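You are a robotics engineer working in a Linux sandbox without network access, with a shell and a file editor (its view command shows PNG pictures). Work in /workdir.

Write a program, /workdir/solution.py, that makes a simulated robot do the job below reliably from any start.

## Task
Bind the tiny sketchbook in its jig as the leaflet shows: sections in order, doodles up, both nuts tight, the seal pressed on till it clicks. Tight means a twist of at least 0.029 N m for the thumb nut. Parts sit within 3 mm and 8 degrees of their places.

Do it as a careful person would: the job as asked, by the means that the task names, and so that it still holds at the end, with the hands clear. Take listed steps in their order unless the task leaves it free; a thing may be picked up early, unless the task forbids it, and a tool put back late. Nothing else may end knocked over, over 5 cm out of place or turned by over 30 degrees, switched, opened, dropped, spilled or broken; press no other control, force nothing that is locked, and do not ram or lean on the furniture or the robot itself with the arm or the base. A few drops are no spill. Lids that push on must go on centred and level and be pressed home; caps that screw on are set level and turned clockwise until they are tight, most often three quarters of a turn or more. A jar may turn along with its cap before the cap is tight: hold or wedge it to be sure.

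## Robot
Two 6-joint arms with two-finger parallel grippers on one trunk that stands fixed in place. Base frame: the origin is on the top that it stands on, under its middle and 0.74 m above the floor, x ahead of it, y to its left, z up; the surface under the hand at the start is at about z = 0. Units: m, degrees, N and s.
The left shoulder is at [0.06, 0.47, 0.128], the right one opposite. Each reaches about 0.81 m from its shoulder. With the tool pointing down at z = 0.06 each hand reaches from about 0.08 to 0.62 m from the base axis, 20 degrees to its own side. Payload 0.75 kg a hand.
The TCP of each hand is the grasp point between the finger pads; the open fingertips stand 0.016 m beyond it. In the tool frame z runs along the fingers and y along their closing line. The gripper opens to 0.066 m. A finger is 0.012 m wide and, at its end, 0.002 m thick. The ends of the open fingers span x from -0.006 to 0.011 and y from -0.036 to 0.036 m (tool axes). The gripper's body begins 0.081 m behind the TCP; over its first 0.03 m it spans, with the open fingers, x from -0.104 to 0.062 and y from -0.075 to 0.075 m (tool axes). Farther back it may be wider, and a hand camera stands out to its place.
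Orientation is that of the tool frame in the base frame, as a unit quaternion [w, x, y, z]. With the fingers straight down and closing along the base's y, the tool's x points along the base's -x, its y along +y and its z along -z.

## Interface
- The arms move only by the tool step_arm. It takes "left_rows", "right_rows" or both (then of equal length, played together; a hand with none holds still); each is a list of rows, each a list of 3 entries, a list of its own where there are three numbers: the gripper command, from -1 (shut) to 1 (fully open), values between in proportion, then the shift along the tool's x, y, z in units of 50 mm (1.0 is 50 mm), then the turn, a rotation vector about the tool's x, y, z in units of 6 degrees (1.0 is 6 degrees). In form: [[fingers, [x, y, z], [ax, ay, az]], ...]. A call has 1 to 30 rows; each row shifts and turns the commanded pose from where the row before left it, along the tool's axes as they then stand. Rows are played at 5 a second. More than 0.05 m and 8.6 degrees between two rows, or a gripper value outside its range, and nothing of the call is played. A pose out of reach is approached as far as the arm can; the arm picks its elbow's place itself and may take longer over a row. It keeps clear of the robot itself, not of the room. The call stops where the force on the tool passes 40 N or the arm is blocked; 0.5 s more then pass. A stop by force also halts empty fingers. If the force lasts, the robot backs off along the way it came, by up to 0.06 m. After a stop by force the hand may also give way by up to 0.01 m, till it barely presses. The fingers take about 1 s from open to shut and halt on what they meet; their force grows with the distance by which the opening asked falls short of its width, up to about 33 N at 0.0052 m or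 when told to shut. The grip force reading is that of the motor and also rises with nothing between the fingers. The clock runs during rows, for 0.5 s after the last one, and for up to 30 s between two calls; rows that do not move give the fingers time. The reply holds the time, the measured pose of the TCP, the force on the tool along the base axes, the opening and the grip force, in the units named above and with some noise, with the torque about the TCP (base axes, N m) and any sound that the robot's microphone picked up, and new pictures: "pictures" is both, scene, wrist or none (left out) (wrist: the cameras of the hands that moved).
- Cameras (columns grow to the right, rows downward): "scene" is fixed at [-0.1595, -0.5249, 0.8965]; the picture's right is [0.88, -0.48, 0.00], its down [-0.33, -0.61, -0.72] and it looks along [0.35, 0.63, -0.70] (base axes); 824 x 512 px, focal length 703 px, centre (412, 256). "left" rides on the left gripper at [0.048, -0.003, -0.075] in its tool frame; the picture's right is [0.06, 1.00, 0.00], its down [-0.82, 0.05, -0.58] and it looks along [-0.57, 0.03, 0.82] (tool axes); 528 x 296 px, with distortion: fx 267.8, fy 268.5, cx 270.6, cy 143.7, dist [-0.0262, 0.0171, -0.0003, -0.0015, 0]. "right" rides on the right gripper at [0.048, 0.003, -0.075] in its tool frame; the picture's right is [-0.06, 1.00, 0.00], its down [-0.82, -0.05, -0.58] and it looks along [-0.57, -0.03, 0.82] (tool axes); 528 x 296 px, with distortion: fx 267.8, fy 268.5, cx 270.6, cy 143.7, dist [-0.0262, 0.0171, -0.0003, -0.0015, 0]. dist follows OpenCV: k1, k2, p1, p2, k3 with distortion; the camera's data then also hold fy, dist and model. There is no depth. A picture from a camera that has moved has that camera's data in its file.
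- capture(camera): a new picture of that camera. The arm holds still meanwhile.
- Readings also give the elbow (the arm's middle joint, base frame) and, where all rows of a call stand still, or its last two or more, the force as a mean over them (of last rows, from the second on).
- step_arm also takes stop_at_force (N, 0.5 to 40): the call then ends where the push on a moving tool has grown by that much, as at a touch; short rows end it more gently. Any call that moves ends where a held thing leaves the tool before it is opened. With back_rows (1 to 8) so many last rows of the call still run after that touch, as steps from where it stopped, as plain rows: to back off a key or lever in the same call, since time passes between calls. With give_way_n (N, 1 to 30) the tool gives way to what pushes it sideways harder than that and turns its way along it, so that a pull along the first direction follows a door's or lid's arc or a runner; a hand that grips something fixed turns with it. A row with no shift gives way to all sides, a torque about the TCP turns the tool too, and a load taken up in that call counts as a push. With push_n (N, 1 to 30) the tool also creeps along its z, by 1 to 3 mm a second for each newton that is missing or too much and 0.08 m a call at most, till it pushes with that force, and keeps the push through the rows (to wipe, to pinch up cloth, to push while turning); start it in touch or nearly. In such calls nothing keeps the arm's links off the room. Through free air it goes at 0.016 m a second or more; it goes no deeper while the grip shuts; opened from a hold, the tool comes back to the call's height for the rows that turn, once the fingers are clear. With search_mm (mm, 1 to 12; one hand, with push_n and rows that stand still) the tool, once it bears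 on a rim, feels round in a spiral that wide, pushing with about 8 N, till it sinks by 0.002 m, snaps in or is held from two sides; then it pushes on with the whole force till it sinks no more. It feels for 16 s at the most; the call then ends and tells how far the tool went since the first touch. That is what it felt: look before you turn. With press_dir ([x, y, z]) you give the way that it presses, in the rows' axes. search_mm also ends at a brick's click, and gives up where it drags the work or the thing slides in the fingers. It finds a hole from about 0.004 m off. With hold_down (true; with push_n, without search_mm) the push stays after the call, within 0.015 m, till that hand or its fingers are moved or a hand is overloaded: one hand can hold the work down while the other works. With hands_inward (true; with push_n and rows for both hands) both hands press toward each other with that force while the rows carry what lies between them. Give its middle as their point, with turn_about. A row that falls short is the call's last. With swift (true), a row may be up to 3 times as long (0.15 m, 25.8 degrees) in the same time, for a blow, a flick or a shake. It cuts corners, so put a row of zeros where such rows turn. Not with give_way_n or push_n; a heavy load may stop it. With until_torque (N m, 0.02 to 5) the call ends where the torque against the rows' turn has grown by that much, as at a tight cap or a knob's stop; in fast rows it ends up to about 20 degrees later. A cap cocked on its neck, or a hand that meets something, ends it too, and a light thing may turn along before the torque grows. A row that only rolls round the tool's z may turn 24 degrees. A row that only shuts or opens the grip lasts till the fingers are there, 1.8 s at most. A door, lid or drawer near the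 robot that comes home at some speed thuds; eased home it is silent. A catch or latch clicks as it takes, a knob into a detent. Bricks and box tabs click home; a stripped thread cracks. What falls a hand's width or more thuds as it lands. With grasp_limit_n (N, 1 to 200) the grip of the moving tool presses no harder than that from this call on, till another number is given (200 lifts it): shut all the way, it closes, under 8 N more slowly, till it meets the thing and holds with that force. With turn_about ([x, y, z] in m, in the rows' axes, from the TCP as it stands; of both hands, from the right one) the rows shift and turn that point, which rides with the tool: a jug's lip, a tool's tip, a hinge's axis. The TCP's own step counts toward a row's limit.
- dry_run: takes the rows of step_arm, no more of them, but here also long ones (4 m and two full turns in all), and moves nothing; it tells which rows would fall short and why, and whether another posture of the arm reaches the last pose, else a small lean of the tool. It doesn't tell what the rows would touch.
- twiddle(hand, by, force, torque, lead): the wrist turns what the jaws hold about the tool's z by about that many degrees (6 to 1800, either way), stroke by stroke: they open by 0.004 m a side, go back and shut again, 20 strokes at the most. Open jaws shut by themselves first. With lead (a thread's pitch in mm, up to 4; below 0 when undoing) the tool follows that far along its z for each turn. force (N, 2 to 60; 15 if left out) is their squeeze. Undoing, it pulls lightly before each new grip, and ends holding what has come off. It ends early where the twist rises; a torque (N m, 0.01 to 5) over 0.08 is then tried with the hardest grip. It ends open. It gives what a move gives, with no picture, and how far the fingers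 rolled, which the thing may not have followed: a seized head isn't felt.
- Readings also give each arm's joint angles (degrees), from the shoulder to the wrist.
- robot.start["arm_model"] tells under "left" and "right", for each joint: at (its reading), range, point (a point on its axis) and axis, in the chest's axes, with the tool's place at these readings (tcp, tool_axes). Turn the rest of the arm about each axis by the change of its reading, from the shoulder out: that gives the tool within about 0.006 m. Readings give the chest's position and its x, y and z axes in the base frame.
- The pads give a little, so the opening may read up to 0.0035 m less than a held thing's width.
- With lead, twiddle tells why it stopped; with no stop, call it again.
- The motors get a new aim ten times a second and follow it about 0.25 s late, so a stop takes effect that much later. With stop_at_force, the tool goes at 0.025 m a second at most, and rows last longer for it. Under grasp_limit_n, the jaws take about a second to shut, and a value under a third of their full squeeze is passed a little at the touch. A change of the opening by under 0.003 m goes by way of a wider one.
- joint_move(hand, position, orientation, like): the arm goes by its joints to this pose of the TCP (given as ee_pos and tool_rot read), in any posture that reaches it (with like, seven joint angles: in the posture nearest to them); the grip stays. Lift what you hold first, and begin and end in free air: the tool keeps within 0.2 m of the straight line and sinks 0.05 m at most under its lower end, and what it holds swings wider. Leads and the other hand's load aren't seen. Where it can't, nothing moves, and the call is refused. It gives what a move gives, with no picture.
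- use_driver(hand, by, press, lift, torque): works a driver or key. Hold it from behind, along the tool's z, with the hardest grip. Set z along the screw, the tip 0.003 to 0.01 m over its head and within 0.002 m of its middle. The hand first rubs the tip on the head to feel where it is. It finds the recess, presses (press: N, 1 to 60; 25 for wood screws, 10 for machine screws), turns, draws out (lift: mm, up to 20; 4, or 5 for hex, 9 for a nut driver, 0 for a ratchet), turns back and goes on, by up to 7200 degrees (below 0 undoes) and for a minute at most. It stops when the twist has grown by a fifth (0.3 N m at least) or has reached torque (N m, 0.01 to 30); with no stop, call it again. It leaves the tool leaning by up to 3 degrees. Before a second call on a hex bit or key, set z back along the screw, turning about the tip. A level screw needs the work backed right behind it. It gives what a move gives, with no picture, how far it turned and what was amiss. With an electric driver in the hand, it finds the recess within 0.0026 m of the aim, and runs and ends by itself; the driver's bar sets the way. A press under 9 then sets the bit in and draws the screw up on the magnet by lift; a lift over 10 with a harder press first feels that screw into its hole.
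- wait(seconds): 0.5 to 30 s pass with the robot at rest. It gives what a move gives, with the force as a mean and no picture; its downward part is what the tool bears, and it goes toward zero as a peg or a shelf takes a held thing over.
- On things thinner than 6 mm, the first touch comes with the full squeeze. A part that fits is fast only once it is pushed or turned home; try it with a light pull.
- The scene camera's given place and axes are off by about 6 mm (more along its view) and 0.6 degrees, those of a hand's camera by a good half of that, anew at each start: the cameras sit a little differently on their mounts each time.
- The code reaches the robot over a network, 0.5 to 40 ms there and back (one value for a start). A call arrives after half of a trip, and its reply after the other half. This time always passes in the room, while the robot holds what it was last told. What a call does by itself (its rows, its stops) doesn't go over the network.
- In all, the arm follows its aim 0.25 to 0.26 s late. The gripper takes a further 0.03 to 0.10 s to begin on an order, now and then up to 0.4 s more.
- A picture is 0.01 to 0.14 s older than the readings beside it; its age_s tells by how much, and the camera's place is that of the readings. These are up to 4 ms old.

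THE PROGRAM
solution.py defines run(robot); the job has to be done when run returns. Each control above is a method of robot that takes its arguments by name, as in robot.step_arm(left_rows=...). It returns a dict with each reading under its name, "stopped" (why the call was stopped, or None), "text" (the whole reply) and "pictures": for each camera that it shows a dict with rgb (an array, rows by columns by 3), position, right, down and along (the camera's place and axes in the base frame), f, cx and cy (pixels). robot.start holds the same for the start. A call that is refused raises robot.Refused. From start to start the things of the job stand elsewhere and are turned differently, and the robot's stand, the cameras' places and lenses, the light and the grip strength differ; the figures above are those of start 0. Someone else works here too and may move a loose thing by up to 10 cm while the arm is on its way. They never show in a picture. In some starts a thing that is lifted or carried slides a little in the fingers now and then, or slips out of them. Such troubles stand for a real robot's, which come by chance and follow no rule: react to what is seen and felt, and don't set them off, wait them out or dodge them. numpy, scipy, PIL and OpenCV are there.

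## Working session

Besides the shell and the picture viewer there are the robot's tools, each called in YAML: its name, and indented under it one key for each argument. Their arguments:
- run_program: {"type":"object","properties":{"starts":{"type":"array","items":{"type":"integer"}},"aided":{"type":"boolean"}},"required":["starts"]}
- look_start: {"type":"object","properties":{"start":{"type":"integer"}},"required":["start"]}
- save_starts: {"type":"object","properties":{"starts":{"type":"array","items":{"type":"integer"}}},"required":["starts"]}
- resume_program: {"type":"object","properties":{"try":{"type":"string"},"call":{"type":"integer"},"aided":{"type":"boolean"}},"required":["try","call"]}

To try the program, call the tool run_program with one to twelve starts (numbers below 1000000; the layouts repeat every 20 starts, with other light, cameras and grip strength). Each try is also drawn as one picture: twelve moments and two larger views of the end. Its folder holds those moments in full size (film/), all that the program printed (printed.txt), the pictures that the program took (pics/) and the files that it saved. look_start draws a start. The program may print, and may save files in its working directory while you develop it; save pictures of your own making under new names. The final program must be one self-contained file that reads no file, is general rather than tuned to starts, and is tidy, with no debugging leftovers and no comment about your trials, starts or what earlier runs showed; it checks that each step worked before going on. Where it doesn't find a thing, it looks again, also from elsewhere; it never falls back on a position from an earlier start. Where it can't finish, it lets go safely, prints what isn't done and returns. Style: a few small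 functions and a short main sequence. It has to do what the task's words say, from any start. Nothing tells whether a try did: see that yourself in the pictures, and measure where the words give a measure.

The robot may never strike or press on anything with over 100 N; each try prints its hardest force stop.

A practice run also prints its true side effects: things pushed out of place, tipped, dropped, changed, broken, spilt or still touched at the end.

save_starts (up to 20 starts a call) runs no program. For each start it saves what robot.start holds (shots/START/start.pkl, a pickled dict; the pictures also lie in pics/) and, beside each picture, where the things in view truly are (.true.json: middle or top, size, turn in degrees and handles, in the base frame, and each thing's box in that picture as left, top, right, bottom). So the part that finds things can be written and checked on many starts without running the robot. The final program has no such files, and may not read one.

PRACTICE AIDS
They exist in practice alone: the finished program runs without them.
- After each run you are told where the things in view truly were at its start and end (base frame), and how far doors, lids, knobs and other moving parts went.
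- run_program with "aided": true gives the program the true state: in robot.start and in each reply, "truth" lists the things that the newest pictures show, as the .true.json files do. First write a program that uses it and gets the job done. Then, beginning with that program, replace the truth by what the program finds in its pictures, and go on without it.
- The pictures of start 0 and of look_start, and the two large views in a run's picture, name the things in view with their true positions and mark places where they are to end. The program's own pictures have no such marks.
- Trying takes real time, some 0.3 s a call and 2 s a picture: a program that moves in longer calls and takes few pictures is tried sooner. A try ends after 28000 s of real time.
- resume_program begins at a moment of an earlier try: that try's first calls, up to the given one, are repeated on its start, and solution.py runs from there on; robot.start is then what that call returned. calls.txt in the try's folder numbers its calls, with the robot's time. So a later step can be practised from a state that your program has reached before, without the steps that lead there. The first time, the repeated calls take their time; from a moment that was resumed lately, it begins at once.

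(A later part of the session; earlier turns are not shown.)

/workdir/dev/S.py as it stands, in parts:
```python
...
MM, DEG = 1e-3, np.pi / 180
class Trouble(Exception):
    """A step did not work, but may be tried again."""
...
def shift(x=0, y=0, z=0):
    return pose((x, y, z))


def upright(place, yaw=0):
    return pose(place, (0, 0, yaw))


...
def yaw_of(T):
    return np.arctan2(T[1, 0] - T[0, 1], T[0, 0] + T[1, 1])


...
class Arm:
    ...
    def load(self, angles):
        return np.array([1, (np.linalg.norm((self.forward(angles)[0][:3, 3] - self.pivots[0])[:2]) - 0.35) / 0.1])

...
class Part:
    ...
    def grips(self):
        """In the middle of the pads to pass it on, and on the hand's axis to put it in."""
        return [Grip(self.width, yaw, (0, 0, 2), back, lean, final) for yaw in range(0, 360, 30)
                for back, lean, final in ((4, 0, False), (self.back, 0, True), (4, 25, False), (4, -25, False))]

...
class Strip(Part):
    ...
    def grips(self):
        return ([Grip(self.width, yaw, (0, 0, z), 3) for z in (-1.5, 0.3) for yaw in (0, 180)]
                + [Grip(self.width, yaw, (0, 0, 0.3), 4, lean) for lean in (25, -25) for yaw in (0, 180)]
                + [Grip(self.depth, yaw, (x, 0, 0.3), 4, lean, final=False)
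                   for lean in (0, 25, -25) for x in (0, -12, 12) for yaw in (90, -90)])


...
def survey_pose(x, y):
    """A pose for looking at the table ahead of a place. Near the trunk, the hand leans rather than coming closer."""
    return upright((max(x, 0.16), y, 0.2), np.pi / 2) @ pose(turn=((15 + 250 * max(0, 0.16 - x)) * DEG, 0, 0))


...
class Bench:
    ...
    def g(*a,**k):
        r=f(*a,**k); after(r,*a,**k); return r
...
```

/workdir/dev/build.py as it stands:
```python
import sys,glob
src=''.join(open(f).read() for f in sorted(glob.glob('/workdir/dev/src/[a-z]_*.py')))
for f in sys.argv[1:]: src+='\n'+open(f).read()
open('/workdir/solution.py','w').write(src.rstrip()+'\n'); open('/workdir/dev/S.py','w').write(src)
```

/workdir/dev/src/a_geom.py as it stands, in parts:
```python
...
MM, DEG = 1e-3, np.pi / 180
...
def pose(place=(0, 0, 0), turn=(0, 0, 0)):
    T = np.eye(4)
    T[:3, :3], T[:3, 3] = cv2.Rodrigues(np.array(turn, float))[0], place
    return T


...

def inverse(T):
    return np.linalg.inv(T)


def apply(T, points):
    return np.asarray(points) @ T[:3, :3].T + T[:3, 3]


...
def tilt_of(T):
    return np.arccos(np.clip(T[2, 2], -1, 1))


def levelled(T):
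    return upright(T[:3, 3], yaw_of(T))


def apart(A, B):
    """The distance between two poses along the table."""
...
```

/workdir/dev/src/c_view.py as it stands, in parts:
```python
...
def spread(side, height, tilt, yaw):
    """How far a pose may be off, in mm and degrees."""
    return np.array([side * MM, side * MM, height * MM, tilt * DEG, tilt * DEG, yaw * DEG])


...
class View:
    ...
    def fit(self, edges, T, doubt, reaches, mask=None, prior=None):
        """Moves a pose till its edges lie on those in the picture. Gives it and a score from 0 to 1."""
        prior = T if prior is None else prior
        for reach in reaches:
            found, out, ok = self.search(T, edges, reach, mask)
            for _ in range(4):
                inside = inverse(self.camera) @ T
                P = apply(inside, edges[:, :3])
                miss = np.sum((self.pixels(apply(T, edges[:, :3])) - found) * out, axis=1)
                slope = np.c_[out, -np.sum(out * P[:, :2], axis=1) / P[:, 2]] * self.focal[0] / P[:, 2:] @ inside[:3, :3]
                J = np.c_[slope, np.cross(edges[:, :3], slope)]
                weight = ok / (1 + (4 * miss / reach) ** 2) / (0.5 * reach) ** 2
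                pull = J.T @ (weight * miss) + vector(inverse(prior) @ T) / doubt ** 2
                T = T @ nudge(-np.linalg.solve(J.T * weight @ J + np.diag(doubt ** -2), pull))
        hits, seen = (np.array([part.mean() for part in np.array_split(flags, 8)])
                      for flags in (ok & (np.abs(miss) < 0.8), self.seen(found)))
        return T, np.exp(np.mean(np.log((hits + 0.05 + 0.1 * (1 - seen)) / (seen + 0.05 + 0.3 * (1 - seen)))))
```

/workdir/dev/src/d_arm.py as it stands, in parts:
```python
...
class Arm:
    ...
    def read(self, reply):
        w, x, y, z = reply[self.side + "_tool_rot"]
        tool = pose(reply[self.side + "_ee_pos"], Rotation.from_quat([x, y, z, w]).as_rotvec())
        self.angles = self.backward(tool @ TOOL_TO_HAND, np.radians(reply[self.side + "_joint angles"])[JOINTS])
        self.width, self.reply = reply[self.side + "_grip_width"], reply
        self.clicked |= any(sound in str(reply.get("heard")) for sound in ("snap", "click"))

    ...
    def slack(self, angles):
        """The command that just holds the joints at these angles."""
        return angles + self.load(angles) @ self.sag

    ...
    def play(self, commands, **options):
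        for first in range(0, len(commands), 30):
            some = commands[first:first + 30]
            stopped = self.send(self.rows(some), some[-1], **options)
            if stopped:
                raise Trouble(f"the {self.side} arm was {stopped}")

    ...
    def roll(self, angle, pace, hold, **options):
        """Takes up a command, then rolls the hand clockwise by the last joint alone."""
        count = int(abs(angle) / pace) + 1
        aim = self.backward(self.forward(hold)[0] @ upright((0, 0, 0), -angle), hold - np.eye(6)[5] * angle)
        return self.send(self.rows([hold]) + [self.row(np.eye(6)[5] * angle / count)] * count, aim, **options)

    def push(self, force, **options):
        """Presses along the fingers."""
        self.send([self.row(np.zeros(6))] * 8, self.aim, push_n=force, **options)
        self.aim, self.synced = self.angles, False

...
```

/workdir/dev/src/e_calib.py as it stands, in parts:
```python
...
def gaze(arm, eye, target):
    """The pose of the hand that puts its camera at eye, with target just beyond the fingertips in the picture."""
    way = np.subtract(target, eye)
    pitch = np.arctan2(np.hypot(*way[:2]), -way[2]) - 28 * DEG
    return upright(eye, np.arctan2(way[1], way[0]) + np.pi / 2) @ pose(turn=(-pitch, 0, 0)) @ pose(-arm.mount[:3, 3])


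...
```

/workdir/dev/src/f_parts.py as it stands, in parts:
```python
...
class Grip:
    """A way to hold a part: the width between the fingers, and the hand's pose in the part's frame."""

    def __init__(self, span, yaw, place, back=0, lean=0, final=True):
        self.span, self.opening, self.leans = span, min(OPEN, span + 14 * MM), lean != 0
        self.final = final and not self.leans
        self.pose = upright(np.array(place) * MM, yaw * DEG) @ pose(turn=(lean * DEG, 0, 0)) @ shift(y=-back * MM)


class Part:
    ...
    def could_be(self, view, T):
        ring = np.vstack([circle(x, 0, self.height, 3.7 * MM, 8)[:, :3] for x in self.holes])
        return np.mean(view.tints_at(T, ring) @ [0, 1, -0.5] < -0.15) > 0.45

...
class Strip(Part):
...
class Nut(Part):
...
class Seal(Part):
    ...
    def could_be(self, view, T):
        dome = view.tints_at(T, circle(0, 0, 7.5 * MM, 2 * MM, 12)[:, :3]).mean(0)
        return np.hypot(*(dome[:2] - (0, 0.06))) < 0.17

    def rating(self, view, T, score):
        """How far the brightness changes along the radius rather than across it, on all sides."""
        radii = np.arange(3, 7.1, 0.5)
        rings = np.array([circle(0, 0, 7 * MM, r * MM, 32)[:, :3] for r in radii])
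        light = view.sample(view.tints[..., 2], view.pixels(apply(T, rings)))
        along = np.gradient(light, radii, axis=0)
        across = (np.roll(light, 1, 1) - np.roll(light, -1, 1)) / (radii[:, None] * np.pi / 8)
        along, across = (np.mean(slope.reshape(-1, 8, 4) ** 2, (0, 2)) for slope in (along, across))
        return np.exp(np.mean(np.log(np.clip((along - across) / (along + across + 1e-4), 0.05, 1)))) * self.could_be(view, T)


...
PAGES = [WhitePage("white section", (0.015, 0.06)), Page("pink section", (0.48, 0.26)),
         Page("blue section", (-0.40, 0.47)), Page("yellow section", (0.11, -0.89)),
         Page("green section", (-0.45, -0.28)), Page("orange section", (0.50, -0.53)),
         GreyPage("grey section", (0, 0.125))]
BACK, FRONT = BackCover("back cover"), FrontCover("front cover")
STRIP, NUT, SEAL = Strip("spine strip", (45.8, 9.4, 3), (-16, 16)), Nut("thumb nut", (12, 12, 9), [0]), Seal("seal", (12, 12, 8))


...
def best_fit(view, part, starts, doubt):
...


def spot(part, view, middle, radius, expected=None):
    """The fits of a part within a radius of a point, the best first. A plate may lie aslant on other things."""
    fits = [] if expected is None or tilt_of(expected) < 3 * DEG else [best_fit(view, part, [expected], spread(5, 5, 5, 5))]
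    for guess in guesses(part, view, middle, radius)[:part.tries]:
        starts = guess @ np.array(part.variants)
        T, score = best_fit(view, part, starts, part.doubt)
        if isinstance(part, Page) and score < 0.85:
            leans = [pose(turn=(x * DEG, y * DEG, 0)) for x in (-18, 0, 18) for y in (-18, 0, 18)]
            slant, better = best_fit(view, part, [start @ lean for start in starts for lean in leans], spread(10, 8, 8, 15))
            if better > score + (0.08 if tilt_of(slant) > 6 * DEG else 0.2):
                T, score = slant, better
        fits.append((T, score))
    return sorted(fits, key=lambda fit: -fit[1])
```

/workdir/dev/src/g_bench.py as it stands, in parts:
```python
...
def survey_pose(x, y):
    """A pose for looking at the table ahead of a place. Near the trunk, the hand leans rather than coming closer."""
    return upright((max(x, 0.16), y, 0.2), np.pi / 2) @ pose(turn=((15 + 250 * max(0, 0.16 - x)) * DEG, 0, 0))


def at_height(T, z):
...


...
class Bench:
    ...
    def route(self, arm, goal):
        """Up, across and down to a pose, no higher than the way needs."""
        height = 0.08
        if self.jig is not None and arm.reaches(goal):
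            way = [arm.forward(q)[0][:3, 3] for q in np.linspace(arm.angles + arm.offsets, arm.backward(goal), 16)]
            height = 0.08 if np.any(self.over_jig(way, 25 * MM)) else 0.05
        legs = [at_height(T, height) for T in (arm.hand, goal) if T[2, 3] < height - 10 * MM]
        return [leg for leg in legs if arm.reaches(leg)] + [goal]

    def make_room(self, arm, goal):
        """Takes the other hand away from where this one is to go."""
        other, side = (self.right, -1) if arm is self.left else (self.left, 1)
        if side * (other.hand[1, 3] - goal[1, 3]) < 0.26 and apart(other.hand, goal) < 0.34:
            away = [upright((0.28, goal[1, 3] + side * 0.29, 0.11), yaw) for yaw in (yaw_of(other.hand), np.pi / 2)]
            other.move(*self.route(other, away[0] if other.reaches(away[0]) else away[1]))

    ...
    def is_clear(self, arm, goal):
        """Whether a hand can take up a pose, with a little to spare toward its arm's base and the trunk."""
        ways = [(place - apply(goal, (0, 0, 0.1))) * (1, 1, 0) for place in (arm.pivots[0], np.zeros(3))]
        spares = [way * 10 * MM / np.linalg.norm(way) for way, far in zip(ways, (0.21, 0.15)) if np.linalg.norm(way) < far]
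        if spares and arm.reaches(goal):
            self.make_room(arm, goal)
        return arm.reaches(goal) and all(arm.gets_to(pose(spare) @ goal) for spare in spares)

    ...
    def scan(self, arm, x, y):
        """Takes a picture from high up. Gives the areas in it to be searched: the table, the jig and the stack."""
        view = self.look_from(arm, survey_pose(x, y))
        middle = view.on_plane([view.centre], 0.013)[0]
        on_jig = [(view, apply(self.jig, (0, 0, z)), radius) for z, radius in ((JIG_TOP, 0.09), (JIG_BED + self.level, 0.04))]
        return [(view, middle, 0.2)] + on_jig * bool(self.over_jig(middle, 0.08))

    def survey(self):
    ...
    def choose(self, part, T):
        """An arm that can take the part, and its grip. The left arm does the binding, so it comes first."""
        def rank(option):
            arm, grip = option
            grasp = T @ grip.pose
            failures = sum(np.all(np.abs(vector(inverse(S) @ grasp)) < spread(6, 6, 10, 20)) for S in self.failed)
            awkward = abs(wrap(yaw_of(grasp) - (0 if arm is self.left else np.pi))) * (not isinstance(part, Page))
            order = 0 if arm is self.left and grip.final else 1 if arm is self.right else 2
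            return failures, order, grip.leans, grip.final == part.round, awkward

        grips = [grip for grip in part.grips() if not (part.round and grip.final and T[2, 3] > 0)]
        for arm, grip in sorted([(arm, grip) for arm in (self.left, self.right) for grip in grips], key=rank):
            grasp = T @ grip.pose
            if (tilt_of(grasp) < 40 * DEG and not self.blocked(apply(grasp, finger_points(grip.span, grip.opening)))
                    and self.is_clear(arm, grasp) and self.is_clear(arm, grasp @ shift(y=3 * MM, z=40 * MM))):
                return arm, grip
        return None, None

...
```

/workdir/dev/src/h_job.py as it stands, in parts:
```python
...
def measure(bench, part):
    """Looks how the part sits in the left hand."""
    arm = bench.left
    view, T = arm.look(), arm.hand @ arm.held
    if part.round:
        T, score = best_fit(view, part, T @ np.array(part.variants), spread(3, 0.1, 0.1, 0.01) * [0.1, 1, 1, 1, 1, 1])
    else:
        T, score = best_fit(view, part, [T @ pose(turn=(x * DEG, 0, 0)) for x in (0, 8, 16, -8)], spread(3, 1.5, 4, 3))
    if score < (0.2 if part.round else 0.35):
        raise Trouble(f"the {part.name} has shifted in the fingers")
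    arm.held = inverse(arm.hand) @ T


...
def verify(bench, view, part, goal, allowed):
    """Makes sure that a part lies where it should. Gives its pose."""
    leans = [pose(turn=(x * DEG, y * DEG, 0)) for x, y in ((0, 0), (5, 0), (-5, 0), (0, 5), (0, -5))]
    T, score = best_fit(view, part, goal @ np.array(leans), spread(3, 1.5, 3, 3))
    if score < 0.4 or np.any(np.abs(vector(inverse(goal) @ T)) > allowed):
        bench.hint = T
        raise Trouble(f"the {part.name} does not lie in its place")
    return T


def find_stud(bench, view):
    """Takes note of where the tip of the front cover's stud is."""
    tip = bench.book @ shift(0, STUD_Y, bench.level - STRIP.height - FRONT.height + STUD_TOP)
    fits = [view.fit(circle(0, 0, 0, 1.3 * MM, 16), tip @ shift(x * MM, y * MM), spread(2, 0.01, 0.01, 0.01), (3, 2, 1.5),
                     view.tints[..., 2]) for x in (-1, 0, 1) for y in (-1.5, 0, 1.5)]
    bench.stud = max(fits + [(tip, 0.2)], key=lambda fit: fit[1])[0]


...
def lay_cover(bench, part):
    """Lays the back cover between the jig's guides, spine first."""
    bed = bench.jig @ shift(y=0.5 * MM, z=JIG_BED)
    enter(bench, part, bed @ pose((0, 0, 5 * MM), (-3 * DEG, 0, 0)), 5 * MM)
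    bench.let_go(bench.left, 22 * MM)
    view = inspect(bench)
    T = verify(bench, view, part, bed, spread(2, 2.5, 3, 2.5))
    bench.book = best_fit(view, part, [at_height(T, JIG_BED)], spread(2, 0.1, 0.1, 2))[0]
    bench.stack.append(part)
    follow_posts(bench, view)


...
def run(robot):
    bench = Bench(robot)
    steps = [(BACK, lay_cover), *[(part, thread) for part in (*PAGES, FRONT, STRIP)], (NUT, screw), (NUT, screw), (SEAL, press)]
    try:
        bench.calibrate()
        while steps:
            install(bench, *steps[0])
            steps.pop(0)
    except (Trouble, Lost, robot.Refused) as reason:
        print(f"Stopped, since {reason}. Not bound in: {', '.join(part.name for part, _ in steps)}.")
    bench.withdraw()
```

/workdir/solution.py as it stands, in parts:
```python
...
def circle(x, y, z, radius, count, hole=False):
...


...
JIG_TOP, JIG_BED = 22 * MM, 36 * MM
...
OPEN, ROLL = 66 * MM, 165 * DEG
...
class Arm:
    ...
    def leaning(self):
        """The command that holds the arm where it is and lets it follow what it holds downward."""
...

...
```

View /workdir/tmp/a.png

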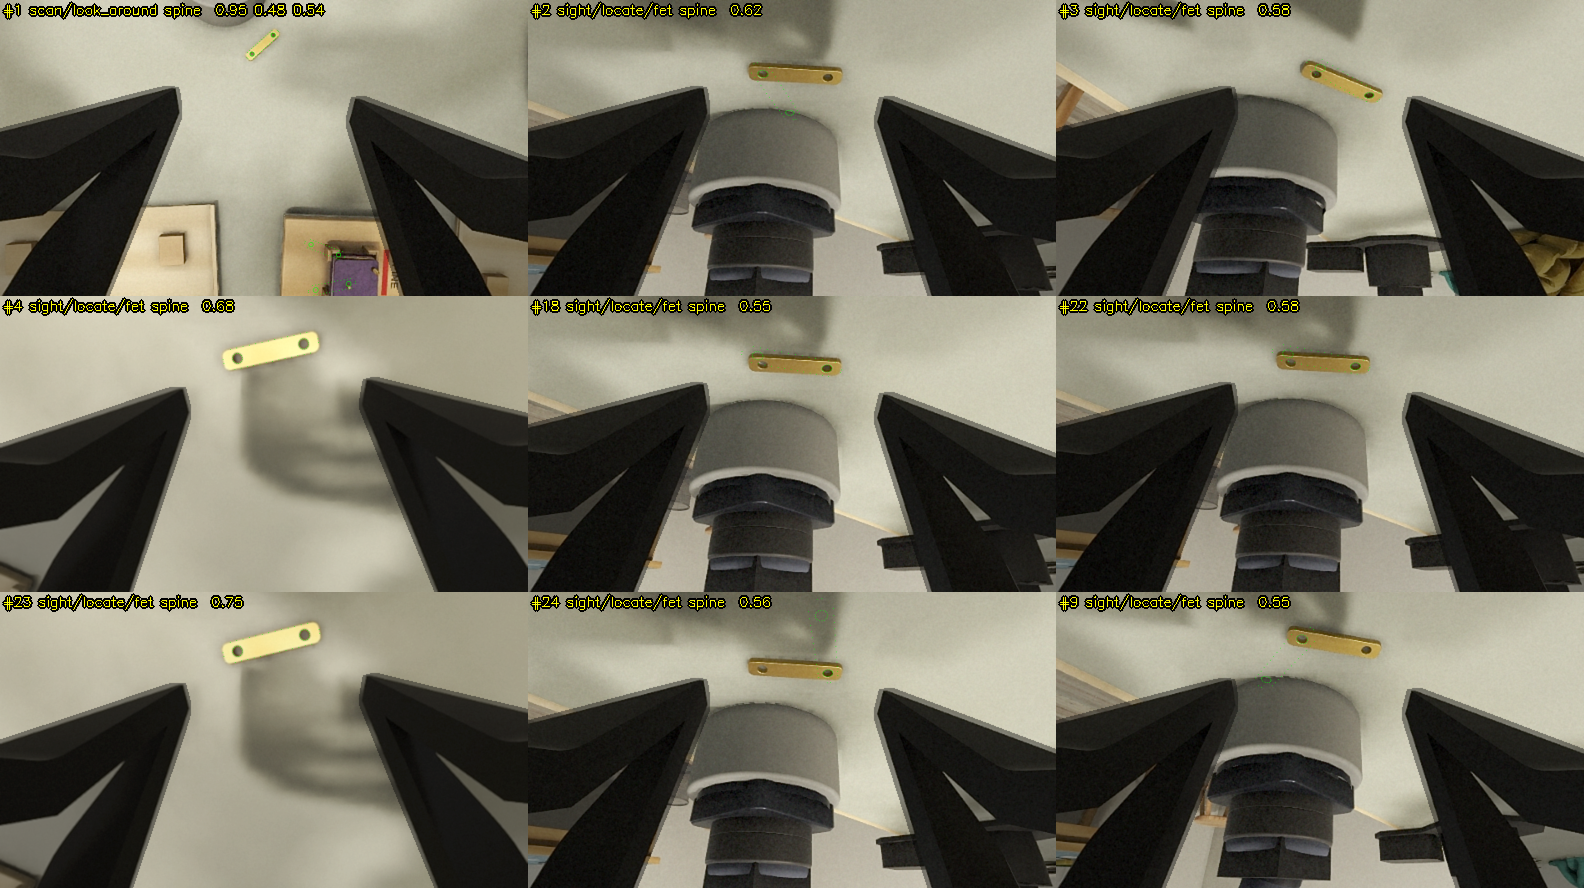

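```bash
cd /workdir; cat tmp/mv.py; python tmp/mv.py 2>&1 | tail -20; python - <<'EOF'
import json,glob,numpy as np
for s in range(20):
    fs=glob.glob(f'/workdir/shots/{s}/pics/*scene*.true.json')
    if not fs: continue
    d=json.load(open(fs[0])); d=d if isinstance(d,list) else d.get('things',d)
    out=[]
    for t in d:
        if t['name'] in('binding jig','binding parts board','back cover'):
            out.append((t['name'].split()[-1],np.round(t.get('centre',t.get('middle'))[:2],3).tolist(),round(t['yaw']) ))
            if s==0: print(t['name'],t.get('size'))
    print(s,out)
EOF
```

```text
import re,glob,numpy as np
for d in sorted(glob.glob('/workdir/runs/02[1345]_*')):
    L=open(d+'/log.txt').read().split('\n'); out=[]
    for i,l in enumerate(L):
        if re.match(r'#\d+ look \w+ sight',l) and not (i+1<len(L) and L[i+1].startswith('  spot')):
            prev=[x for x in L[max(0,i-4):i] if ' move ' in x]
            p=re.search(r'to \[(.*?)\]',prev[-1]).group(1).split()[:2] if prev else None
            nxt=next((x for x in L[i+1:i+80] if x.startswith('  spot')),'')
            out.append((l.split(' ',4)[4],p,nxt[7:60]))
    for o in out[:3]: print(d[-11:],o)
023_start10 ('white section t=435', ['348.2', '396.4'], 'white section [310.6 -16.5  15.9] [-0.  -0.  -7.1] sc')
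023_start10 ('grey section t=861', ['230.7', '-37.'], '')
023_start10 ('grey section t=910', ['153.6', '129.7'], '')
023_start16 ('grey section t=650', ['221.8', '76.6'], '')
/023_start2 ('thumb nut t=943', ['159.2', '47.3'], 'thumb nut [229.   75.5   5.1] [-0.  0. -0.] score 0.6')
/023_start3 ('white section t=173', ['374.1', '417.7'], 'white section [271.4 -10.1  14.7] [-0.  -0.  -4.3] sc')
/023_start4 ('thumb nut t=939', ['157.8', '57.1'], 'thumb nut [329.3 166.   56.1] [-0.  0. -0.] score 0.4')
/023_start4 ('thumb nut t=959', ['384.6', '180.6'], 'thumb nut [ 93.7 136.4   2.1] [ 0. -0. -0.] score 0.7')
/023_start5 ('thumb nut t=722', ['306.', '159.6'], 'thumb nut [429.  -72.5  10.8] [-0.  0.  0.] score 0.7')
024_start46 ('thumb nut t=1237', ['286.5', '-228.2'], 'thumb nut [327.4 153.7  51.8] [-0.  0.  0.] score 0.9')
024_start46 ('thumb nut t=1249', ['249.9', '-231.6'], '')
024_start47 ('thumb nut t=1014', ['369.8', '327.1'], 'thumb nut [334.8 216.   25. ] [ 0. -0. -0.] score 0.4')
024_start47 ('thumb nut t=1084', ['297.1', '311.9'], 'thumb nut [347.7  58.1  11.7] [-0.  0.  0.] score 0.2')
024_start47 ('thumb nut t=1087', ['276.1', '310.7'], 'thumb nut [347.7  58.1  11.7] [-0.  0.  0.] score 0.2')
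024_start54 ('thumb nut t=942', ['129.5', '47.7'], 'thumb nut [139.5  45.6   3.7] [-0.  0.  0.] score 0.8')
025_start62 ('thumb nut t=923', ['158.7', '59.3'], 'thumb nut [204.8  51.7   4.2] [-0. -0.  0.] score 0.7')
025_start63 ('pink section t=173', ['344.9', '-20.9'], 'pink section [ 258.2 -166.5   15.3] [ 0.   0.  -4.3] ')
025_start63 ('spine strip t=584', ['140.3', '50.4'], 'spine strip [214.4  91.7  -0.3] [-0.1  0.1 38.4] scor')
025_start66 ('front cover t=566', ['140.3', '51.5'], '')
025_start72 ('front cover t=507', ['139.4', '51.1'], 'front cover [103.1  87.7  -1.8] [ 0.1 -0.  40.7] scor')
back cover [0.044, 0.05, 0.026]
binding parts board [0.25, 0.24, 0.015]
binding jig [0.14, 0.11, 0.04]
0 [('cover', [0.174, 0.239], -176), ('board', [0.345, 0.428], -86), ('jig', [0.31, 0.2], -90)]
1 [('cover', [0.412, 0.209], -142), ('board', [0.362, 0.388], -88), ('jig', [0.31, 0.15], -90)]
2 [('cover', [0.203, 0.403], -41), ('board', [0.338, 0.422], -96), ('jig', [0.31, 0.15], -90), ('board', [0.357, -0.083], -88)]
3 [('cover', [0.266, 0.486], 136), ('board', [0.363, 0.415], -80), ('jig', [0.31, 0.15], -90)]
4 [('cover', [0.225, 0.497], -94), ('board', [0.328, 0.428], -87), ('jig', [0.31, 0.15], -90)]
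5 [('cover', [0.474, 0.218], -96), ('jig', [0.31, 0.2], -90), ('board', [0.322, 0.479], -90)]
6 [('cover', [0.177, 0.131], -3), ('board', [0.378, -0.111], -85), ('board', [0.324, 0.409], -91), ('jig', [0.31, 0.15], -90)]
7 [('cover', [0.428, 0.284], -151), ('board', [0.354, 0.434], -86), ('jig', [0.31, 0.2], -90)]
8 [('cover', [0.237, 0.484], 61), ('board', [0.33, 0.425], -90), ('jig', [0.31, 0.15], -90)]
9 [('cover', [0.377, 0.292], -116), ('board', [0.301, 0.487], -91), ('jig', [0.26, 0.2], -90)]
10 [('cover', [0.232, 0.517], 104), ('board', [0.369, -0.103], -97), ('jig', [0.31, 0.15], -90), ('board', [0.338, 0.397], -90)]
11 [('cover', [0.323, 0.235], -121), ('board', [0.369, -0.164], -92), ('jig', [0.31, 0.1], -90), ('board', [0.358, 0.358], -85)]
12 [('cover', [0.24, 0.279], -171), ('board', [0.32, -0.163], -90), ('jig', [0.31, 0.1], -90), ('board', [0.355, 0.351], -85)]
13 [('cover', [0.204, 0.151], -56), ('jig', [0.31, 0.1], -90), ('board', [0.339, -0.134], -89)]
14 [('cover', [0.308, 0.446], -147), ('board', [0.339, 0.423], -85), ('jig', [0.31, 0.15], -90)]
15 [('cover', [0.232, 0.405], -16), ('board', [0.345, 0.425], -94), ('jig', [0.31, 0.15], -90)]
16 [('cover', [0.383, 0.408], -8), ('board', [0.336, 0.409], -97), ('jig', [0.31, 0.15], -90)]
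17 [('cover', [0.234, 0.262], -92), ('jig', [0.31, 0.1], -90), ('board', [0.341, 0.363], -90), ('board', [0.361, -0.167], -81)]
18 [('cover', [0.378, 0.444], 164), ('board', [0.306, -0.097], -80), ('jig', [0.26, 0.2], -90), ('board', [0.309, 0.481], -87)]
19 [('cover', [0.214, 0.231], 87), ('board', [0.351, 0.405], -93), ('jig', [0.31, 0.15], -90)]
```

```bash
cd /workdir/dev; cp -r src src_bak6; python - <<'EOF'
import re
def sub(f,a,b):
    p='/workdir/dev/src/'+f; s=open(p).read(); assert s.count(a)==1,(f,a,s.count(a)); open(p,'w').write(s.replace(a,b))
sub('g_bench.py',"legs = [at_height(T, height) for T in (arm.hand, goal) if T[2, 3] < height - 10 * MM]",
    "legs = [shift(z=height - T[2, 3]) @ T for T in (arm.hand, goal) if T[2, 3] < height - 10 * MM]")
sub('g_bench.py',"""            away = [upright((0.28, goal[1, 3] + side * 0.29, 0.11), yaw) for yaw in (yaw_of(other.hand), np.pi / 2)]
""","""            y = side * max(side * goal[1, 3] + 0.29, 0.1)
            away = [upright((0.28, y, 0.11), yaw) for yaw in (yaw_of(other.hand), np.pi / 2)]
""")
sub('d_arm.py','raise Trouble(f"the {self.side} arm was {stopped}")','raise Trouble(f"a move of the {self.side} arm ended early ({stopped})")')
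EOF
awk 'length>120{print FILENAME":"FNR": "length}' src/*.py; grep -n "lean" src/g_bench.py src/f_parts.py | cut -c1-170; grep -n "held" ../runs/028_start66/log.txt | grep -v DIP | head
```

```text
src/c_view.py:93: 121
src/f_parts.py:135: 125
src/f_parts.py:149: 122
src/f_parts.py:246: 129
src/f_parts.py:270: 124
src/f_parts.py:276: 124
src/g_bench.py:90: 123
src/g_bench.py:144: 126
src/h_job.py:52: 122
src/h_job.py:202: 128
src/g_bench.py:8:    """A pose for looking at the table ahead of a place. Near the trunk, the hand leans rather than coming closer."""
src/g_bench.py:192:            return failures, order, grip.leans, grip.final == part.round, awkward
src/g_bench.py:266:        if part.round and not grip.leans:
src/f_parts.py:19:    def __init__(self, span, yaw, place, back=0, lean=0, final=True):
src/f_parts.py:20:        self.span, self.opening, self.leans = span, min(OPEN, span + 14 * MM), lean != 0
src/f_parts.py:21:        self.final = final and not self.leans
src/f_parts.py:22:        self.pose = upright(np.array(place) * MM, yaw * DEG) @ pose(turn=(lean * DEG, 0, 0)) @ shift(y=-back * MM)
src/f_parts.py:37:        return [Grip(self.width, yaw, (0, 0, 2), back, lean, final) for yaw in range(0, 360, 30)
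src/f_parts.py:38:                for back, lean, final in ((4, 0, False), (self.back, 0, True), (4, 25, False), (4, -25, False))]
src/f_parts.py:84:                + [Grip(self.width, yaw, (0, 0, 0.3), 4, lean) for lean in (25, -25) for yaw in (0, 180)]
src/f_parts.py:85:                + [Grip(self.depth, yaw, (x, 0, 0.3), 4, lean, final=False)
src/f_parts.py:86:                   for lean in (0, 25, -25) for x in (0, -12, 12) for yaw in (90, -90)])
src/f_parts.py:148:        return [Grip(self.depth if yaw % 180 else self.width, yaw, (0, 0, z), back, lean, yaw == 0 and back == 2)
src/f_parts.py:149:                for z in (-2, 0.3) for lean in (0, 15, -15, 30, -30) for back in (2, 15, -7) for yaw in (0, 180, 90, -90)]
src/f_parts.py:225:        both = [Grip(36 * MM, yaw, (0, 17, 12), 3, lean) for lean in (0, 15, -15, 30, -30) for yaw in (0, 180)]
src/f_parts.py:226:        return both + [Grip(4 * MM, yaw, (x, 17, 15), 3, lean, final=False)
src/f_parts.py:227:                       for lean in (20, -20, 35, -35) for yaw in range(0, 360, 30) for x in (-16, 16)]
src/f_parts.py:275:            leans = [pose(turn=(x * DEG, y * DEG, 0)) for x in (-18, 0, 18) for y in (-18, 0, 18)]
src/f_parts.py:276:            slant, better = best_fit(view, part, [start @ lean for start in starts for lean in leans], spread(10, 8, 8, 15))
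172:  held [-0.   6.5 -1.6] [   0.    39.  -175.7]
191:  held [0. 4. 0.] [0. 0. 0.]
225:  held [ 0.   4.5 -1.4] [   0.    39.  -175.7]
250:  held [ 0.   0.9 -1.5] [0. 0. 0.]
335:  held [ 0.   3.4 -1.9] [   0.    39.  -175.7]
372:  held [-0.   4.  -1.8] [0. 0. 0.]
391:  held [ 0.   0.3 -1.6] [0. 0. 0.]
516:  held [ 0.   2.4 -0.8] [  -0.   -39.  -175.7]
562:  held [ 0.   3.3 -4.2] [ -15.1  -26.1 -117.8]
605:  held [ 0.   2.  -1.4] [0. 0. 0.]
```

```bash
cd /workdir/dev; python - <<'EOF'
def sub(f,a,b):
    p='/workdir/dev/src/'+f; s=open(p).read(); assert s.count(a)==1,(f,a,s.count(a)); open(p,'w').write(s.replace(a,b))
sub('f_parts.py','''    """A way to hold a part: the width between the fingers, and the hand's pose in the part's frame."""
''','''    """A way to hold a part: the width between the fingers, and the hand's pose in the part's frame.

    The part can be put into the book from a final grip; the others serve to pass it on.
    """
''')
sub('f_parts.py','''        self.span, self.opening, self.leans = span, min(OPEN, span + 14 * MM), lean != 0
        self.final = final and not self.leans
''','''        self.span, self.opening = span, min(OPEN, span + 14 * MM)
        self.lean, self.final = lean, final and not lean
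''')
sub('g_bench.py','return failures, order, grip.leans, grip.final == part.round, awkward','return failures, grip.lean < -20, order, grip.lean != 0, grip.final == part.round, awkward')
sub('g_bench.py','if part.round and not grip.leans:','if part.round and not grip.lean:')
sub('g_bench.py','''        """An arm that can take the part, and its grip. The left arm does the binding, so it comes first."""
''','''        """An arm that can take the part, and its grip.

        The left arm does the binding, so it comes first. Grips that failed or give a grazing view come last.
        """
''')
sub('c_view.py','''                slope = np.c_[out, -np.sum(out * P[:, :2], axis=1) / P[:, 2]] * self.focal[0] / P[:, 2:] @ inside[:3, :3]
''','''                slope = np.c_[out, -np.sum(out * P[:, :2], axis=1) / P[:, 2]] * self.focal[0] / P[:, 2:]
                slope = slope @ inside[:3, :3]
''')
sub('f_parts.py','''        return np.exp(np.mean(np.log(np.clip((along - across) / (along + across + 1e-4), 0.05, 1)))) * self.could_be(view, T)
''','''        roundness = np.clip((along - across) / (along + across + 1e-4), 0.05, 1)
        return np.exp(np.mean(np.log(roundness))) * self.could_be(view, T)
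''')
sub('f_parts.py','''                for z in (-2, 0.3) for lean in (0, 15, -15, 30, -30) for back in (2, 15, -7) for yaw in (0, 180, 90, -90)]
''','''                for z in (-2, 0.3) for lean in (0, 15, -15, 30, -30)
                for back in (2, 15, -7) for yaw in (0, 180, 90, -90)]
''')
sub('f_parts.py','''STRIP, NUT, SEAL = Strip("spine strip", (45.8, 9.4, 3), (-16, 16)), Nut("thumb nut", (12, 12, 9), [0]), Seal("seal", (12, 12, 8))
''','''STRIP = Strip("spine strip", (45.8, 9.4, 3), (-16, 16))
NUT, SEAL = Nut("thumb nut", (12, 12, 9), [0]), Seal("seal", (12, 12, 8))
''')
sub('f_parts.py','''    fits = [] if expected is None or tilt_of(expected) < 3 * DEG else [best_fit(view, part, [expected], spread(5, 5, 5, 5))]
''','''    aslant = expected is not None and tilt_of(expected) > 3 * DEG
    fits = [best_fit(view, part, [expected], spread(5, 5, 5, 5))] if aslant else []
''')
sub('f_parts.py','''            leans = [pose(turn=(x * DEG, y * DEG, 0)) for x in (-18, 0, 18) for y in (-18, 0, 18)]
            slant, better = best_fit(view, part, [start @ lean for start in starts for lean in leans], spread(10, 8, 8, 15))
''','''            leaned = [start @ leaning(x, y) for start in starts for x in (-18, 0, 18) for y in (-18, 0, 18)]
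            slant, better = best_fit(view, part, leaned, spread(10, 8, 8, 15))
'''.replace('leaning','tipped'))
sub('a_geom.py','''def inverse(T):''','''def tipped(x, y=0):
    """A turn by so many degrees about the level axes."""
    return pose(turn=(x * DEG, y * DEG, 0))


def inverse(T):''')
sub('f_parts.py','@ pose(turn=(lean * DEG, 0, 0)) @','@ tipped(lean) @')
sub('g_bench.py','@ pose(turn=((15 + 250 * max(0, 0.16 - x)) * DEG, 0, 0))','@ tipped(15 + 250 * max(0, 0.16 - x))')
sub('h_job.py','[T @ pose(turn=(x * DEG, 0, 0)) for x in (0, 8, 16, -8)]','[T @ tipped(x) for x in (0, 8, 16, -8)]')
sub('h_job.py','leans = [pose(turn=(x * DEG, y * DEG, 0)) for x, y in','leans = [tipped(x, y) for x, y in')
sub('h_job.py','bed @ pose((0, 0, 5 * MM), (-3 * DEG, 0, 0))','bed @ shift(z=5 * MM) @ tipped(-3)')
sub('e_calib.py','''    pitch = np.arctan2(np.hypot(*way[:2]), -way[2]) - 28 * DEG
    return upright(eye, np.arctan2(way[1], way[0]) + np.pi / 2) @ pose(turn=(-pitch, 0, 0)) @ pose(-arm.mount[:3, 3])''','''    lean = 28 - np.arctan2(np.hypot(*way[:2]), -way[2]) / DEG
    return upright(eye, np.arctan2(way[1], way[0]) + np.pi / 2) @ tipped(lean) @ pose(-arm.mount[:3, 3])''')
sub('g_bench.py','''        spares = [way * 10 * MM / np.linalg.norm(way) for way, far in zip(ways, (0.21, 0.15)) if np.linalg.norm(way) < far]
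''','''        spares = [way * 10 * MM / np.linalg.norm(way)
                  for way, close in zip(ways, (0.21, 0.15)) if np.linalg.norm(way) < close]
''')
sub('g_bench.py','''        on_jig = [(view, apply(self.jig, (0, 0, z)), radius) for z, radius in ((JIG_TOP, 0.09), (JIG_BED + self.level, 0.04))]
''','''        on_jig = [(view, apply(self.jig, (0, 0, z)), radius)
                  for z, radius in ((JIG_TOP, 0.09), (JIG_BED + self.level, 0.04))]
''')
sub('h_job.py','''    fits = [view.fit(circle(0, 0, 0, 1.3 * MM, 16), tip @ shift(x * MM, y * MM), spread(2, 0.01, 0.01, 0.01), (3, 2, 1.5),
                     view.tints[..., 2]) for x in (-1, 0, 1) for y in (-1.5, 0, 1.5)]
''','''    rim, doubt = circle(0, 0, 0, 1.3 * MM, 16), spread(2, 0.01, 0.01, 0.01)
    fits = [view.fit(rim, tip @ shift(x * MM, y * MM), doubt, (3, 2, 1.5), view.tints[..., 2])
            for x in (-1, 0, 1) for y in (-1.5, 0, 1.5)]
''')
sub('h_job.py','''    steps = [(BACK, lay_cover), *[(part, thread) for part in (*PAGES, FRONT, STRIP)], (NUT, screw), (NUT, screw), (SEAL, press)]
''','''    steps = [(BACK, lay_cover), *[(page, thread) for page in PAGES], (FRONT, thread), (STRIP, thread),
             (NUT, screw), (NUT, screw), (SEAL, press)]
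''')
EOF
awk 'length>120{print FILENAME":"FNR": "length}' src/*.py; python build.py; python -m pyflakes ../solution.py 2>&1 | head; python - <<'EOF'
import ast,re,collections
s=open('/workdir/solution.py').read(); t=ast.parse(s)
names=set()
for n in ast.walk(t):
    if isinstance(n,(ast.FunctionDef,ast.ClassDef)): names.add(n.name)
    if isinstance(n,ast.Name) and isinstance(n.ctx,ast.Store): names.add(n.id)
    if isinstance(n,ast.Attribute) and isinstance(n.ctx,ast.Store): names.add(n.attr)
print([n for n in names if len(re.findall(r'\b'+n+r'\b',s))<2])
print(re.findall(r'.*\*\*options.*',s))
print(re.findall(r'.*(?:grasp_limit_n|push_n|pictures=).*',s))
EOF
```

```text
python3.13: No module named pyflakes
['levelled']
['    def send(self, rows, aim, **options):', '        self.read(self.robot.step_arm(**{self.side + "_rows": rows}, **options))', '    def play(self, commands, **options):', '            stopped = self.send(self.rows(some), some[-1], **options)', '    def roll(self, angle, pace, hold, **options):', '        return self.send(self.rows([hold]) + [self.row(np.eye(6)[5] * angle / count)] * count, aim, **options)', '    def push(self, force, **options):', '        self.send([self.row(np.zeros(6))] * 8, self.aim, push_n=force, **options)', '    def move(self, *goals, speed=1.0, learn=True, **options):', '        self.play(commands + [commands[-1], self.slack(end)], **options)', '    def fingers(self, opening, **options):', '        self.play([self.aim], **options)']
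['        self.send([self.row(np.zeros(6))] * 8, self.aim, push_n=force, **options)', '        self.play([self.aim], pictures="wrist")', '        arm.fingers(0, grasp_limit_n=10)', '        arm.fingers(0, grasp_limit_n=28)', '    arm.fingers(0, grasp_limit_n=25)']
```

```bash
cd /workdir/dev; python - <<'EOF'
def sub(f,a,b):
    p='/workdir/dev/src/'+f; s=open(p).read(); assert s.count(a)==1,(f,a,s.count(a)); open(p,'w').write(s.replace(a,b))
sub('a_geom.py','''def levelled(T):
    return upright(T[:3, 3], yaw_of(T))


''','')
sub('d_arm.py','def roll(self, angle, pace, hold, **options):','def roll(self, angle, pace, hold):')
sub('d_arm.py','* count, aim, **options)','* count, aim)')
sub('d_arm.py','def push(self, force, **options):','def push(self, force):')
sub('d_arm.py','push_n=force, **options)','push_n=force)')
sub('d_arm.py','learn=True, **options):','learn=True):')
sub('d_arm.py','self.slack(end)], **options)','self.slack(end)])')
EOF
grep -n "levelled" *.py src/*.py | head -3; cd ../runs; for d in 0{1,2}*; do [ -f $d/log.txt ] && grep -H -B0 "STOP.*left the tool\|STOP.*slid\|STOP.*held" $d/log.txt | cut -c1-200; done | head -50
```

```text
S.py:71:def levelled(T):
dv.py:37:                S.append((a,l['angles'],inverse(l['v'].camera)@T)); jig=levelled(T) if jig is None else jig
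x1.py:24:    jig=levelled(jig); jig[2,3]=0
014_start1/log.txt:  STOP left stopped in row 5 (left hand): the held thing left the tool; the commanded pose is now the measured one [144.6  49.9  14.7] [ 0.3 -0.5 44.7] []
--
014_start1/log.txt:  STOP left stopped in row 11 (left hand): the held thing left the tool; the commanded pose is now the measured one [138.7  46.7  63.4] [-2.   0.9 -0.2] []
018_start0/log.txt:  STOP left stopped in row 3 (left hand): it sank and bears again, or is held from two sides; the commanded pose is now the measured one [327.9 217.6  53.5] [-0.5  0.   0.6] []
019_start0/log.txt:  STOP left stopped in row 22 (left hand): the held thing left the tool; the commanded pose is now the measured one [334.8 225.   58.9] [  1.    0.5 -67.4] []
022_start0/log.txt:  STOP left stopped in row 29 (left hand): the held thing left the tool; the commanded pose is now the measured one [335.4 225.9  57.3] [  1.2  -0.5 -90.8] []
--
022_start0/log.txt:  STOP left stopped in row 26 (left hand): the held thing left the tool; the commanded pose is now the measured one [334.3 225.3  56.2] [  0.6  -0.1 -56.8] []
--
022_start0/log.txt:  STOP left stopped in row 29 (left hand): the held thing left the tool; the commanded pose is now the measured one [335.3 223.9  56.9] [   0.6   -0.5 -101.5] []
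--
022_start0/log.txt:  STOP left stopped in row 27 (left hand): the held thing left the tool; the commanded pose is now the measured one [335.2 225.3  56. ] [  0.5  -0.4 -64.4] []
--
022_start0/log.txt:  STOP left stopped in row 29 (left hand): the held thing left the tool; the commanded pose is now the measured one [334.9 224.2  56.7] [   0.4   -0.7 -104.8] []
--
022_start0/log.txt:  STOP left stopped in row 27 (left hand): the held thing left the tool; the commanded pose is now the measured one [334.7 225.4  56.8] [  1.   -0.4 -68.6] []
--
022_start0/log.txt:  STOP left stopped in row 27 (left hand): the held thing left the tool; the commanded pose is now the measured one [334.5 225.5  57.5] [  0.7  -0.2 -70.1] []
--
022_start0/log.txt:  STOP left stopped in row 27 (left hand): the held thing left the tool; the commanded pose is now the measured one [334.5 225.   57.6] [  0.5  -0.4 -63.7] []
--
022_start0/log.txt:  STOP left stopped in row 28 (left hand): the held thing left the tool; the commanded pose is now the measured one [302.4 224.3  56.4] [  0.8  -0.2 -87. ] []
--
022_start0/log.txt:  STOP left stopped in row 27 (left hand): the held thing left the tool; the commanded pose is now the measured one [301.  223.6  56.3] [  0.3  -0.4 -68.2] []
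--
022_start0/log.txt:  STOP left stopped in row 28 (left hand): the held thing left the tool; the commanded pose is now the measured one [302.1 224.   56.3] [  0.6  -0.5 -77.7] []
--
022_start0/log.txt:  STOP left stopped in row 28 (left hand): the held thing left the tool; the commanded pose is now the measured one [302.8 224.   55.8] [  1.   -0.3 -83.6] []
--
022_start0/log.txt:  STOP left stopped in row 25 (left hand): the held thing left the tool; the commanded pose is now the measured one [300.4 224.8  55.3] [  0.6  -0.  -54.1] []
--
022_start0/log.txt:  STOP left stopped in row 28 (left hand): the held thing left the tool; the commanded pose is now the measured one [302.3 224.4  56.1] [  0.7  -0.6 -83.6] []
023_start1/log.txt:  STOP left stopped in row 20 (left hand): the held thing left the tool; the commanded pose is now the measured one [304.2 141.5  69.8] [0.2 0.1 2.2] []
--
023_start1/log.txt:  STOP left stopped in row 7 (left hand): the held thing left the tool; the commanded pose is now the measured one [312.2 147.9  46.8] [ 1.8  0.  -0.4] []
--
023_start1/log.txt:  STOP left stopped in row 9 (left hand): the held thing left the tool; the commanded pose is now the measured one [307.6 255.6  82.8] [0.3 0.4 1.3] []
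023_start10/log.txt:  STOP left stopped in row 4 (left hand): the held thing left the tool; the commanded pose is now the measured one [309.8 -17.9  71.9] [-0.2 -0.3 -7.3] []
023_start5/log.txt:  STOP right stopped in row 6 (right hand): the held thing left the tool; the commanded pose is now the measured one [139.8  49.1   2.4] [ 0.2 -0.2 45. ] []
--
023_start5/log.txt:  STOP left stopped in row 12 (left hand): the held thing left the tool; the commanded pose is now the measured one [351.5  79.6  88.3] [ 0.1 -0.1  7.3] []
023_start8/log.txt:  STOP left stopped in row 13 (left hand): the held thing left the tool; the commanded pose is now the measured one [305.9 153.1  71.6] [ 0.3  0.2 -0.3] []
024_start43/log.txt:  STOP left stopped in row 5 (left hand): the held thing left the tool; the commanded pose is now the measured one [144.6  51.1  16.2] [ 0.1 -0.1 45.1] []
--
024_start43/log.txt:  STOP left stopped in row 3 (left hand): the held thing left the tool; the commanded pose is now the measured one [327.7 163.5  57.7] [ -0.    0.1 124.4] []
--
024_start43/log.txt:  STOP left stopped in row 3 (left hand): the held thing left the tool; the commanded pose is now the measured one [331.  164.9  57.6] [  0.5  -0.5 156.7] []
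--
024_start43/log.txt:  STOP left stopped in row 3 (left hand): the held thing left the tool; the commanded pose is now the measured one [329.5 165.   58.4] [ -0.2   0.1 130.3] []
024_start46/log.txt:  STOP left stopped in row 3 (left hand): the held thing left the tool; the commanded pose is now the measured one [321.7 164.7  56.9] [ -0.6   0.6 156. ] []
```

```bash
cd /workdir/runs; ls -d */ | tr -d / | tr '\n' ' '; echo; for d in 02[1345]_*; do echo "$d: $(cat $d/printed.txt | cut -c1-110 | head -4 | tr '\n' '|')"; done | cut -c1-420
```

```text
002_start1 003_start0 004_start0 005_start10 005_start11 005_start16 005_start2 005_start3 005_start8 006_start1 007_start1 008_start0 008_start12 008_start19 009_start12 010_start19 010_start21 010_start24 010_start25 010_start28 010_start34 010_start37 011_start0 011_start1 011_start8 012_start8 013_start1 013_start4 013_start8 014_start0 014_start1 015_start0 016_start0 017_start0 018_start0 019_start0 020_start0 021_start0 021_start3 021_start5 021_start6 022_start0 023_start1 023_start10 023_start16 023_start2 023_start3 023_start4 023_start5 023_start8 024_start43 024_start46 024_start47 024_start49 024_start51 024_start52 024_start53 024_start54 024_start55 024_start57 024_start58 024_start59 025_start60 025_start61 025_start62 025_start63 025_start64 025_start65 025_start66 025_start67 025_start68 025_start69 025_start72 025_start77 026_start0 027_start66 028_start66 
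021_start0: 
021_start3: END Trouble('the seal has shifted in the fingers')|
021_start5: 
021_start6: 
023_start1: pink section: the left arm was stopped in row 20 (left hand): the held thing left the tool; the commanded pose|yellow section: the left arm was stopped in row 7 (left hand): the held thing left the tool; the commanded pos|orange section: the left arm was stopped in row 9 (left hand): the held thing left the tool; the commanded pos|orange section: the orange section missed the posts|
023_start10: white section: the left arm was stopped in row 4 (left hand): the held thing left the tool; the commanded pose|white section: the white section missed the posts|END Lost('the grey section is not to be found')|
023_start16: white section: the white section has shifted in the fingers|white section: the white section has shifted in the fingers|white section: the white section has shifted in the fingers|yellow section: the fingers closed on something else or on nothing|
023_start2: grey section: the grey section missed the posts|ALL DONE|
023_start3: white section: the white section does not lie in its place|white section: the white section has shifted in the fingers|white section: the white section has shifted in the fingers|white section: the white section has shifted in the fingers|
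023_start4: ALL DONE|
023_start5: pink section: the right arm was stopped in row 6 (right hand): the held thing left the tool; the commanded pos|front cover: the left arm was stopped in row 12 (left hand): the held thing left the tool; the commanded pose |front cover: the front cover missed the posts|ALL DONE|
023_start8: yellow section: the yellow section has shifted in the fingers|yellow section: the left arm was stopped in row 13 (left hand): the held thing left the tool; the commanded po|yellow section: the fingers closed on something else or on nothing|green section: the green section missed the posts|
024_start43: pink section: the left arm was stopped in row 5 (left hand): the held thing left the tool; the commanded pose |Stopped, since a nut does not run down and get tight. Not bound in: thumb nut, thumb nut, seal.|
024_start46: thumb nut: the nut has come off its post|thumb nut: the nut has come off its post|thumb nut: the jig is not to be seen|thumb nut: the jig is not to be seen|
024_start47: thumb nut: the nut has come off its post|Stopped, since the thumb nut is not to be found. Not bound in: thumb nut, seal.|
024_start49: Stopped, since a nut does not run down and get tight. Not bound in: thumb nut, thumb nut, seal.|
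024_start51: Stopped, since a nut does not run down and get tight. Not bound in: thumb nut, seal.|
024_start52: back cover: the back cover does not lie in its place|Stopped, since the back cover is not to be found. Not bound in: back cover, white section, pink section, blue |
024_start53: orange section: the left arm was stopped in row 6 (left hand): the held thing left the tool; the commanded pos|Stopped, since a nut does not run down and get tight. Not bound in: thumb nut, seal.|
024_start54: thumb nut: the nut has come off its post|thumb nut: the nut has come off its post|thumb nut: the jig is not to be seen|thumb nut: the jig is not to be seen|
024_start55: back cover: the fingers closed on something else or on nothing|Stopped, since a nut does not run down and get tight. Not bound in: thumb nut, thumb nut, seal.|
024_start57: back cover: the back cover has shifted in the fingers|back cover: the back cover does not lie in its place|Stopped, since the back cover is not to be found. Not bound in: back cover, white section, pink section, blue |While clearing away: the left arm does not reach [ 0.375 -0.055  0.14 ]|
024_start58: Stopped, since a nut does not run down and get tight. Not bound in: thumb nut, thumb nut, seal.|
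024_start59: back cover: the back cover does not lie in its place|Stopped, since a nut does not run down and get tight. Not bound in: thumb nut, seal.|
025_start60: back cover: the back cover does not lie in its place|
025_start61: white section: the left arm was stopped in row 11 (left hand): the held thing left the tool; the commanded pos|
025_start62: 
025_start63: 
025_start64: 
025_start65: 
025_start66: back cover: the back cover has shifted in the fingers|yellow section: the left arm was stopped in row 20 (left hand): the held thing left the tool; the commanded po|front cover: the left arm was left hand out of reach, approached as far as the arm can|front cover: the left arm was left hand out of reach, approached as far as the arm can|
025_start67: 
025_start68: back cover: the back cover does not lie in its place|
025_start69: blue section: the left arm was stopped in row 2 (left hand): the held thing left the tool; the commanded pose |
025_start72: 
025_start77: back cover: the back cover does not lie in its place|
```

```bash
cd /workdir/dev; cat >> dv.py <<'EOF'
def levelled(T): return upright(T[:3,3],yaw_of(T))
EOF
python build.py dbg.py; python -c "
import S,numpy as np
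print(len(S.NUT.grips()),[g.lean for g in S.STRIP.grips()][:8], S.survey_pose(0.1,0.1).round(2))"; cd /workdir; python -c "import ast;ast.parse(open('solution.py').read())"; cp -r dev/src dev/src_bak7
```

```text
48 [0, 0, 0, 0, 25, 25, -25, -25] [[ 0.   -0.87  0.5   0.16]
 [ 1.    0.   -0.    0.1 ]
 [ 0.    0.5   0.87  0.2 ]
 [ 0.    0.    0.    1.  ]]
```

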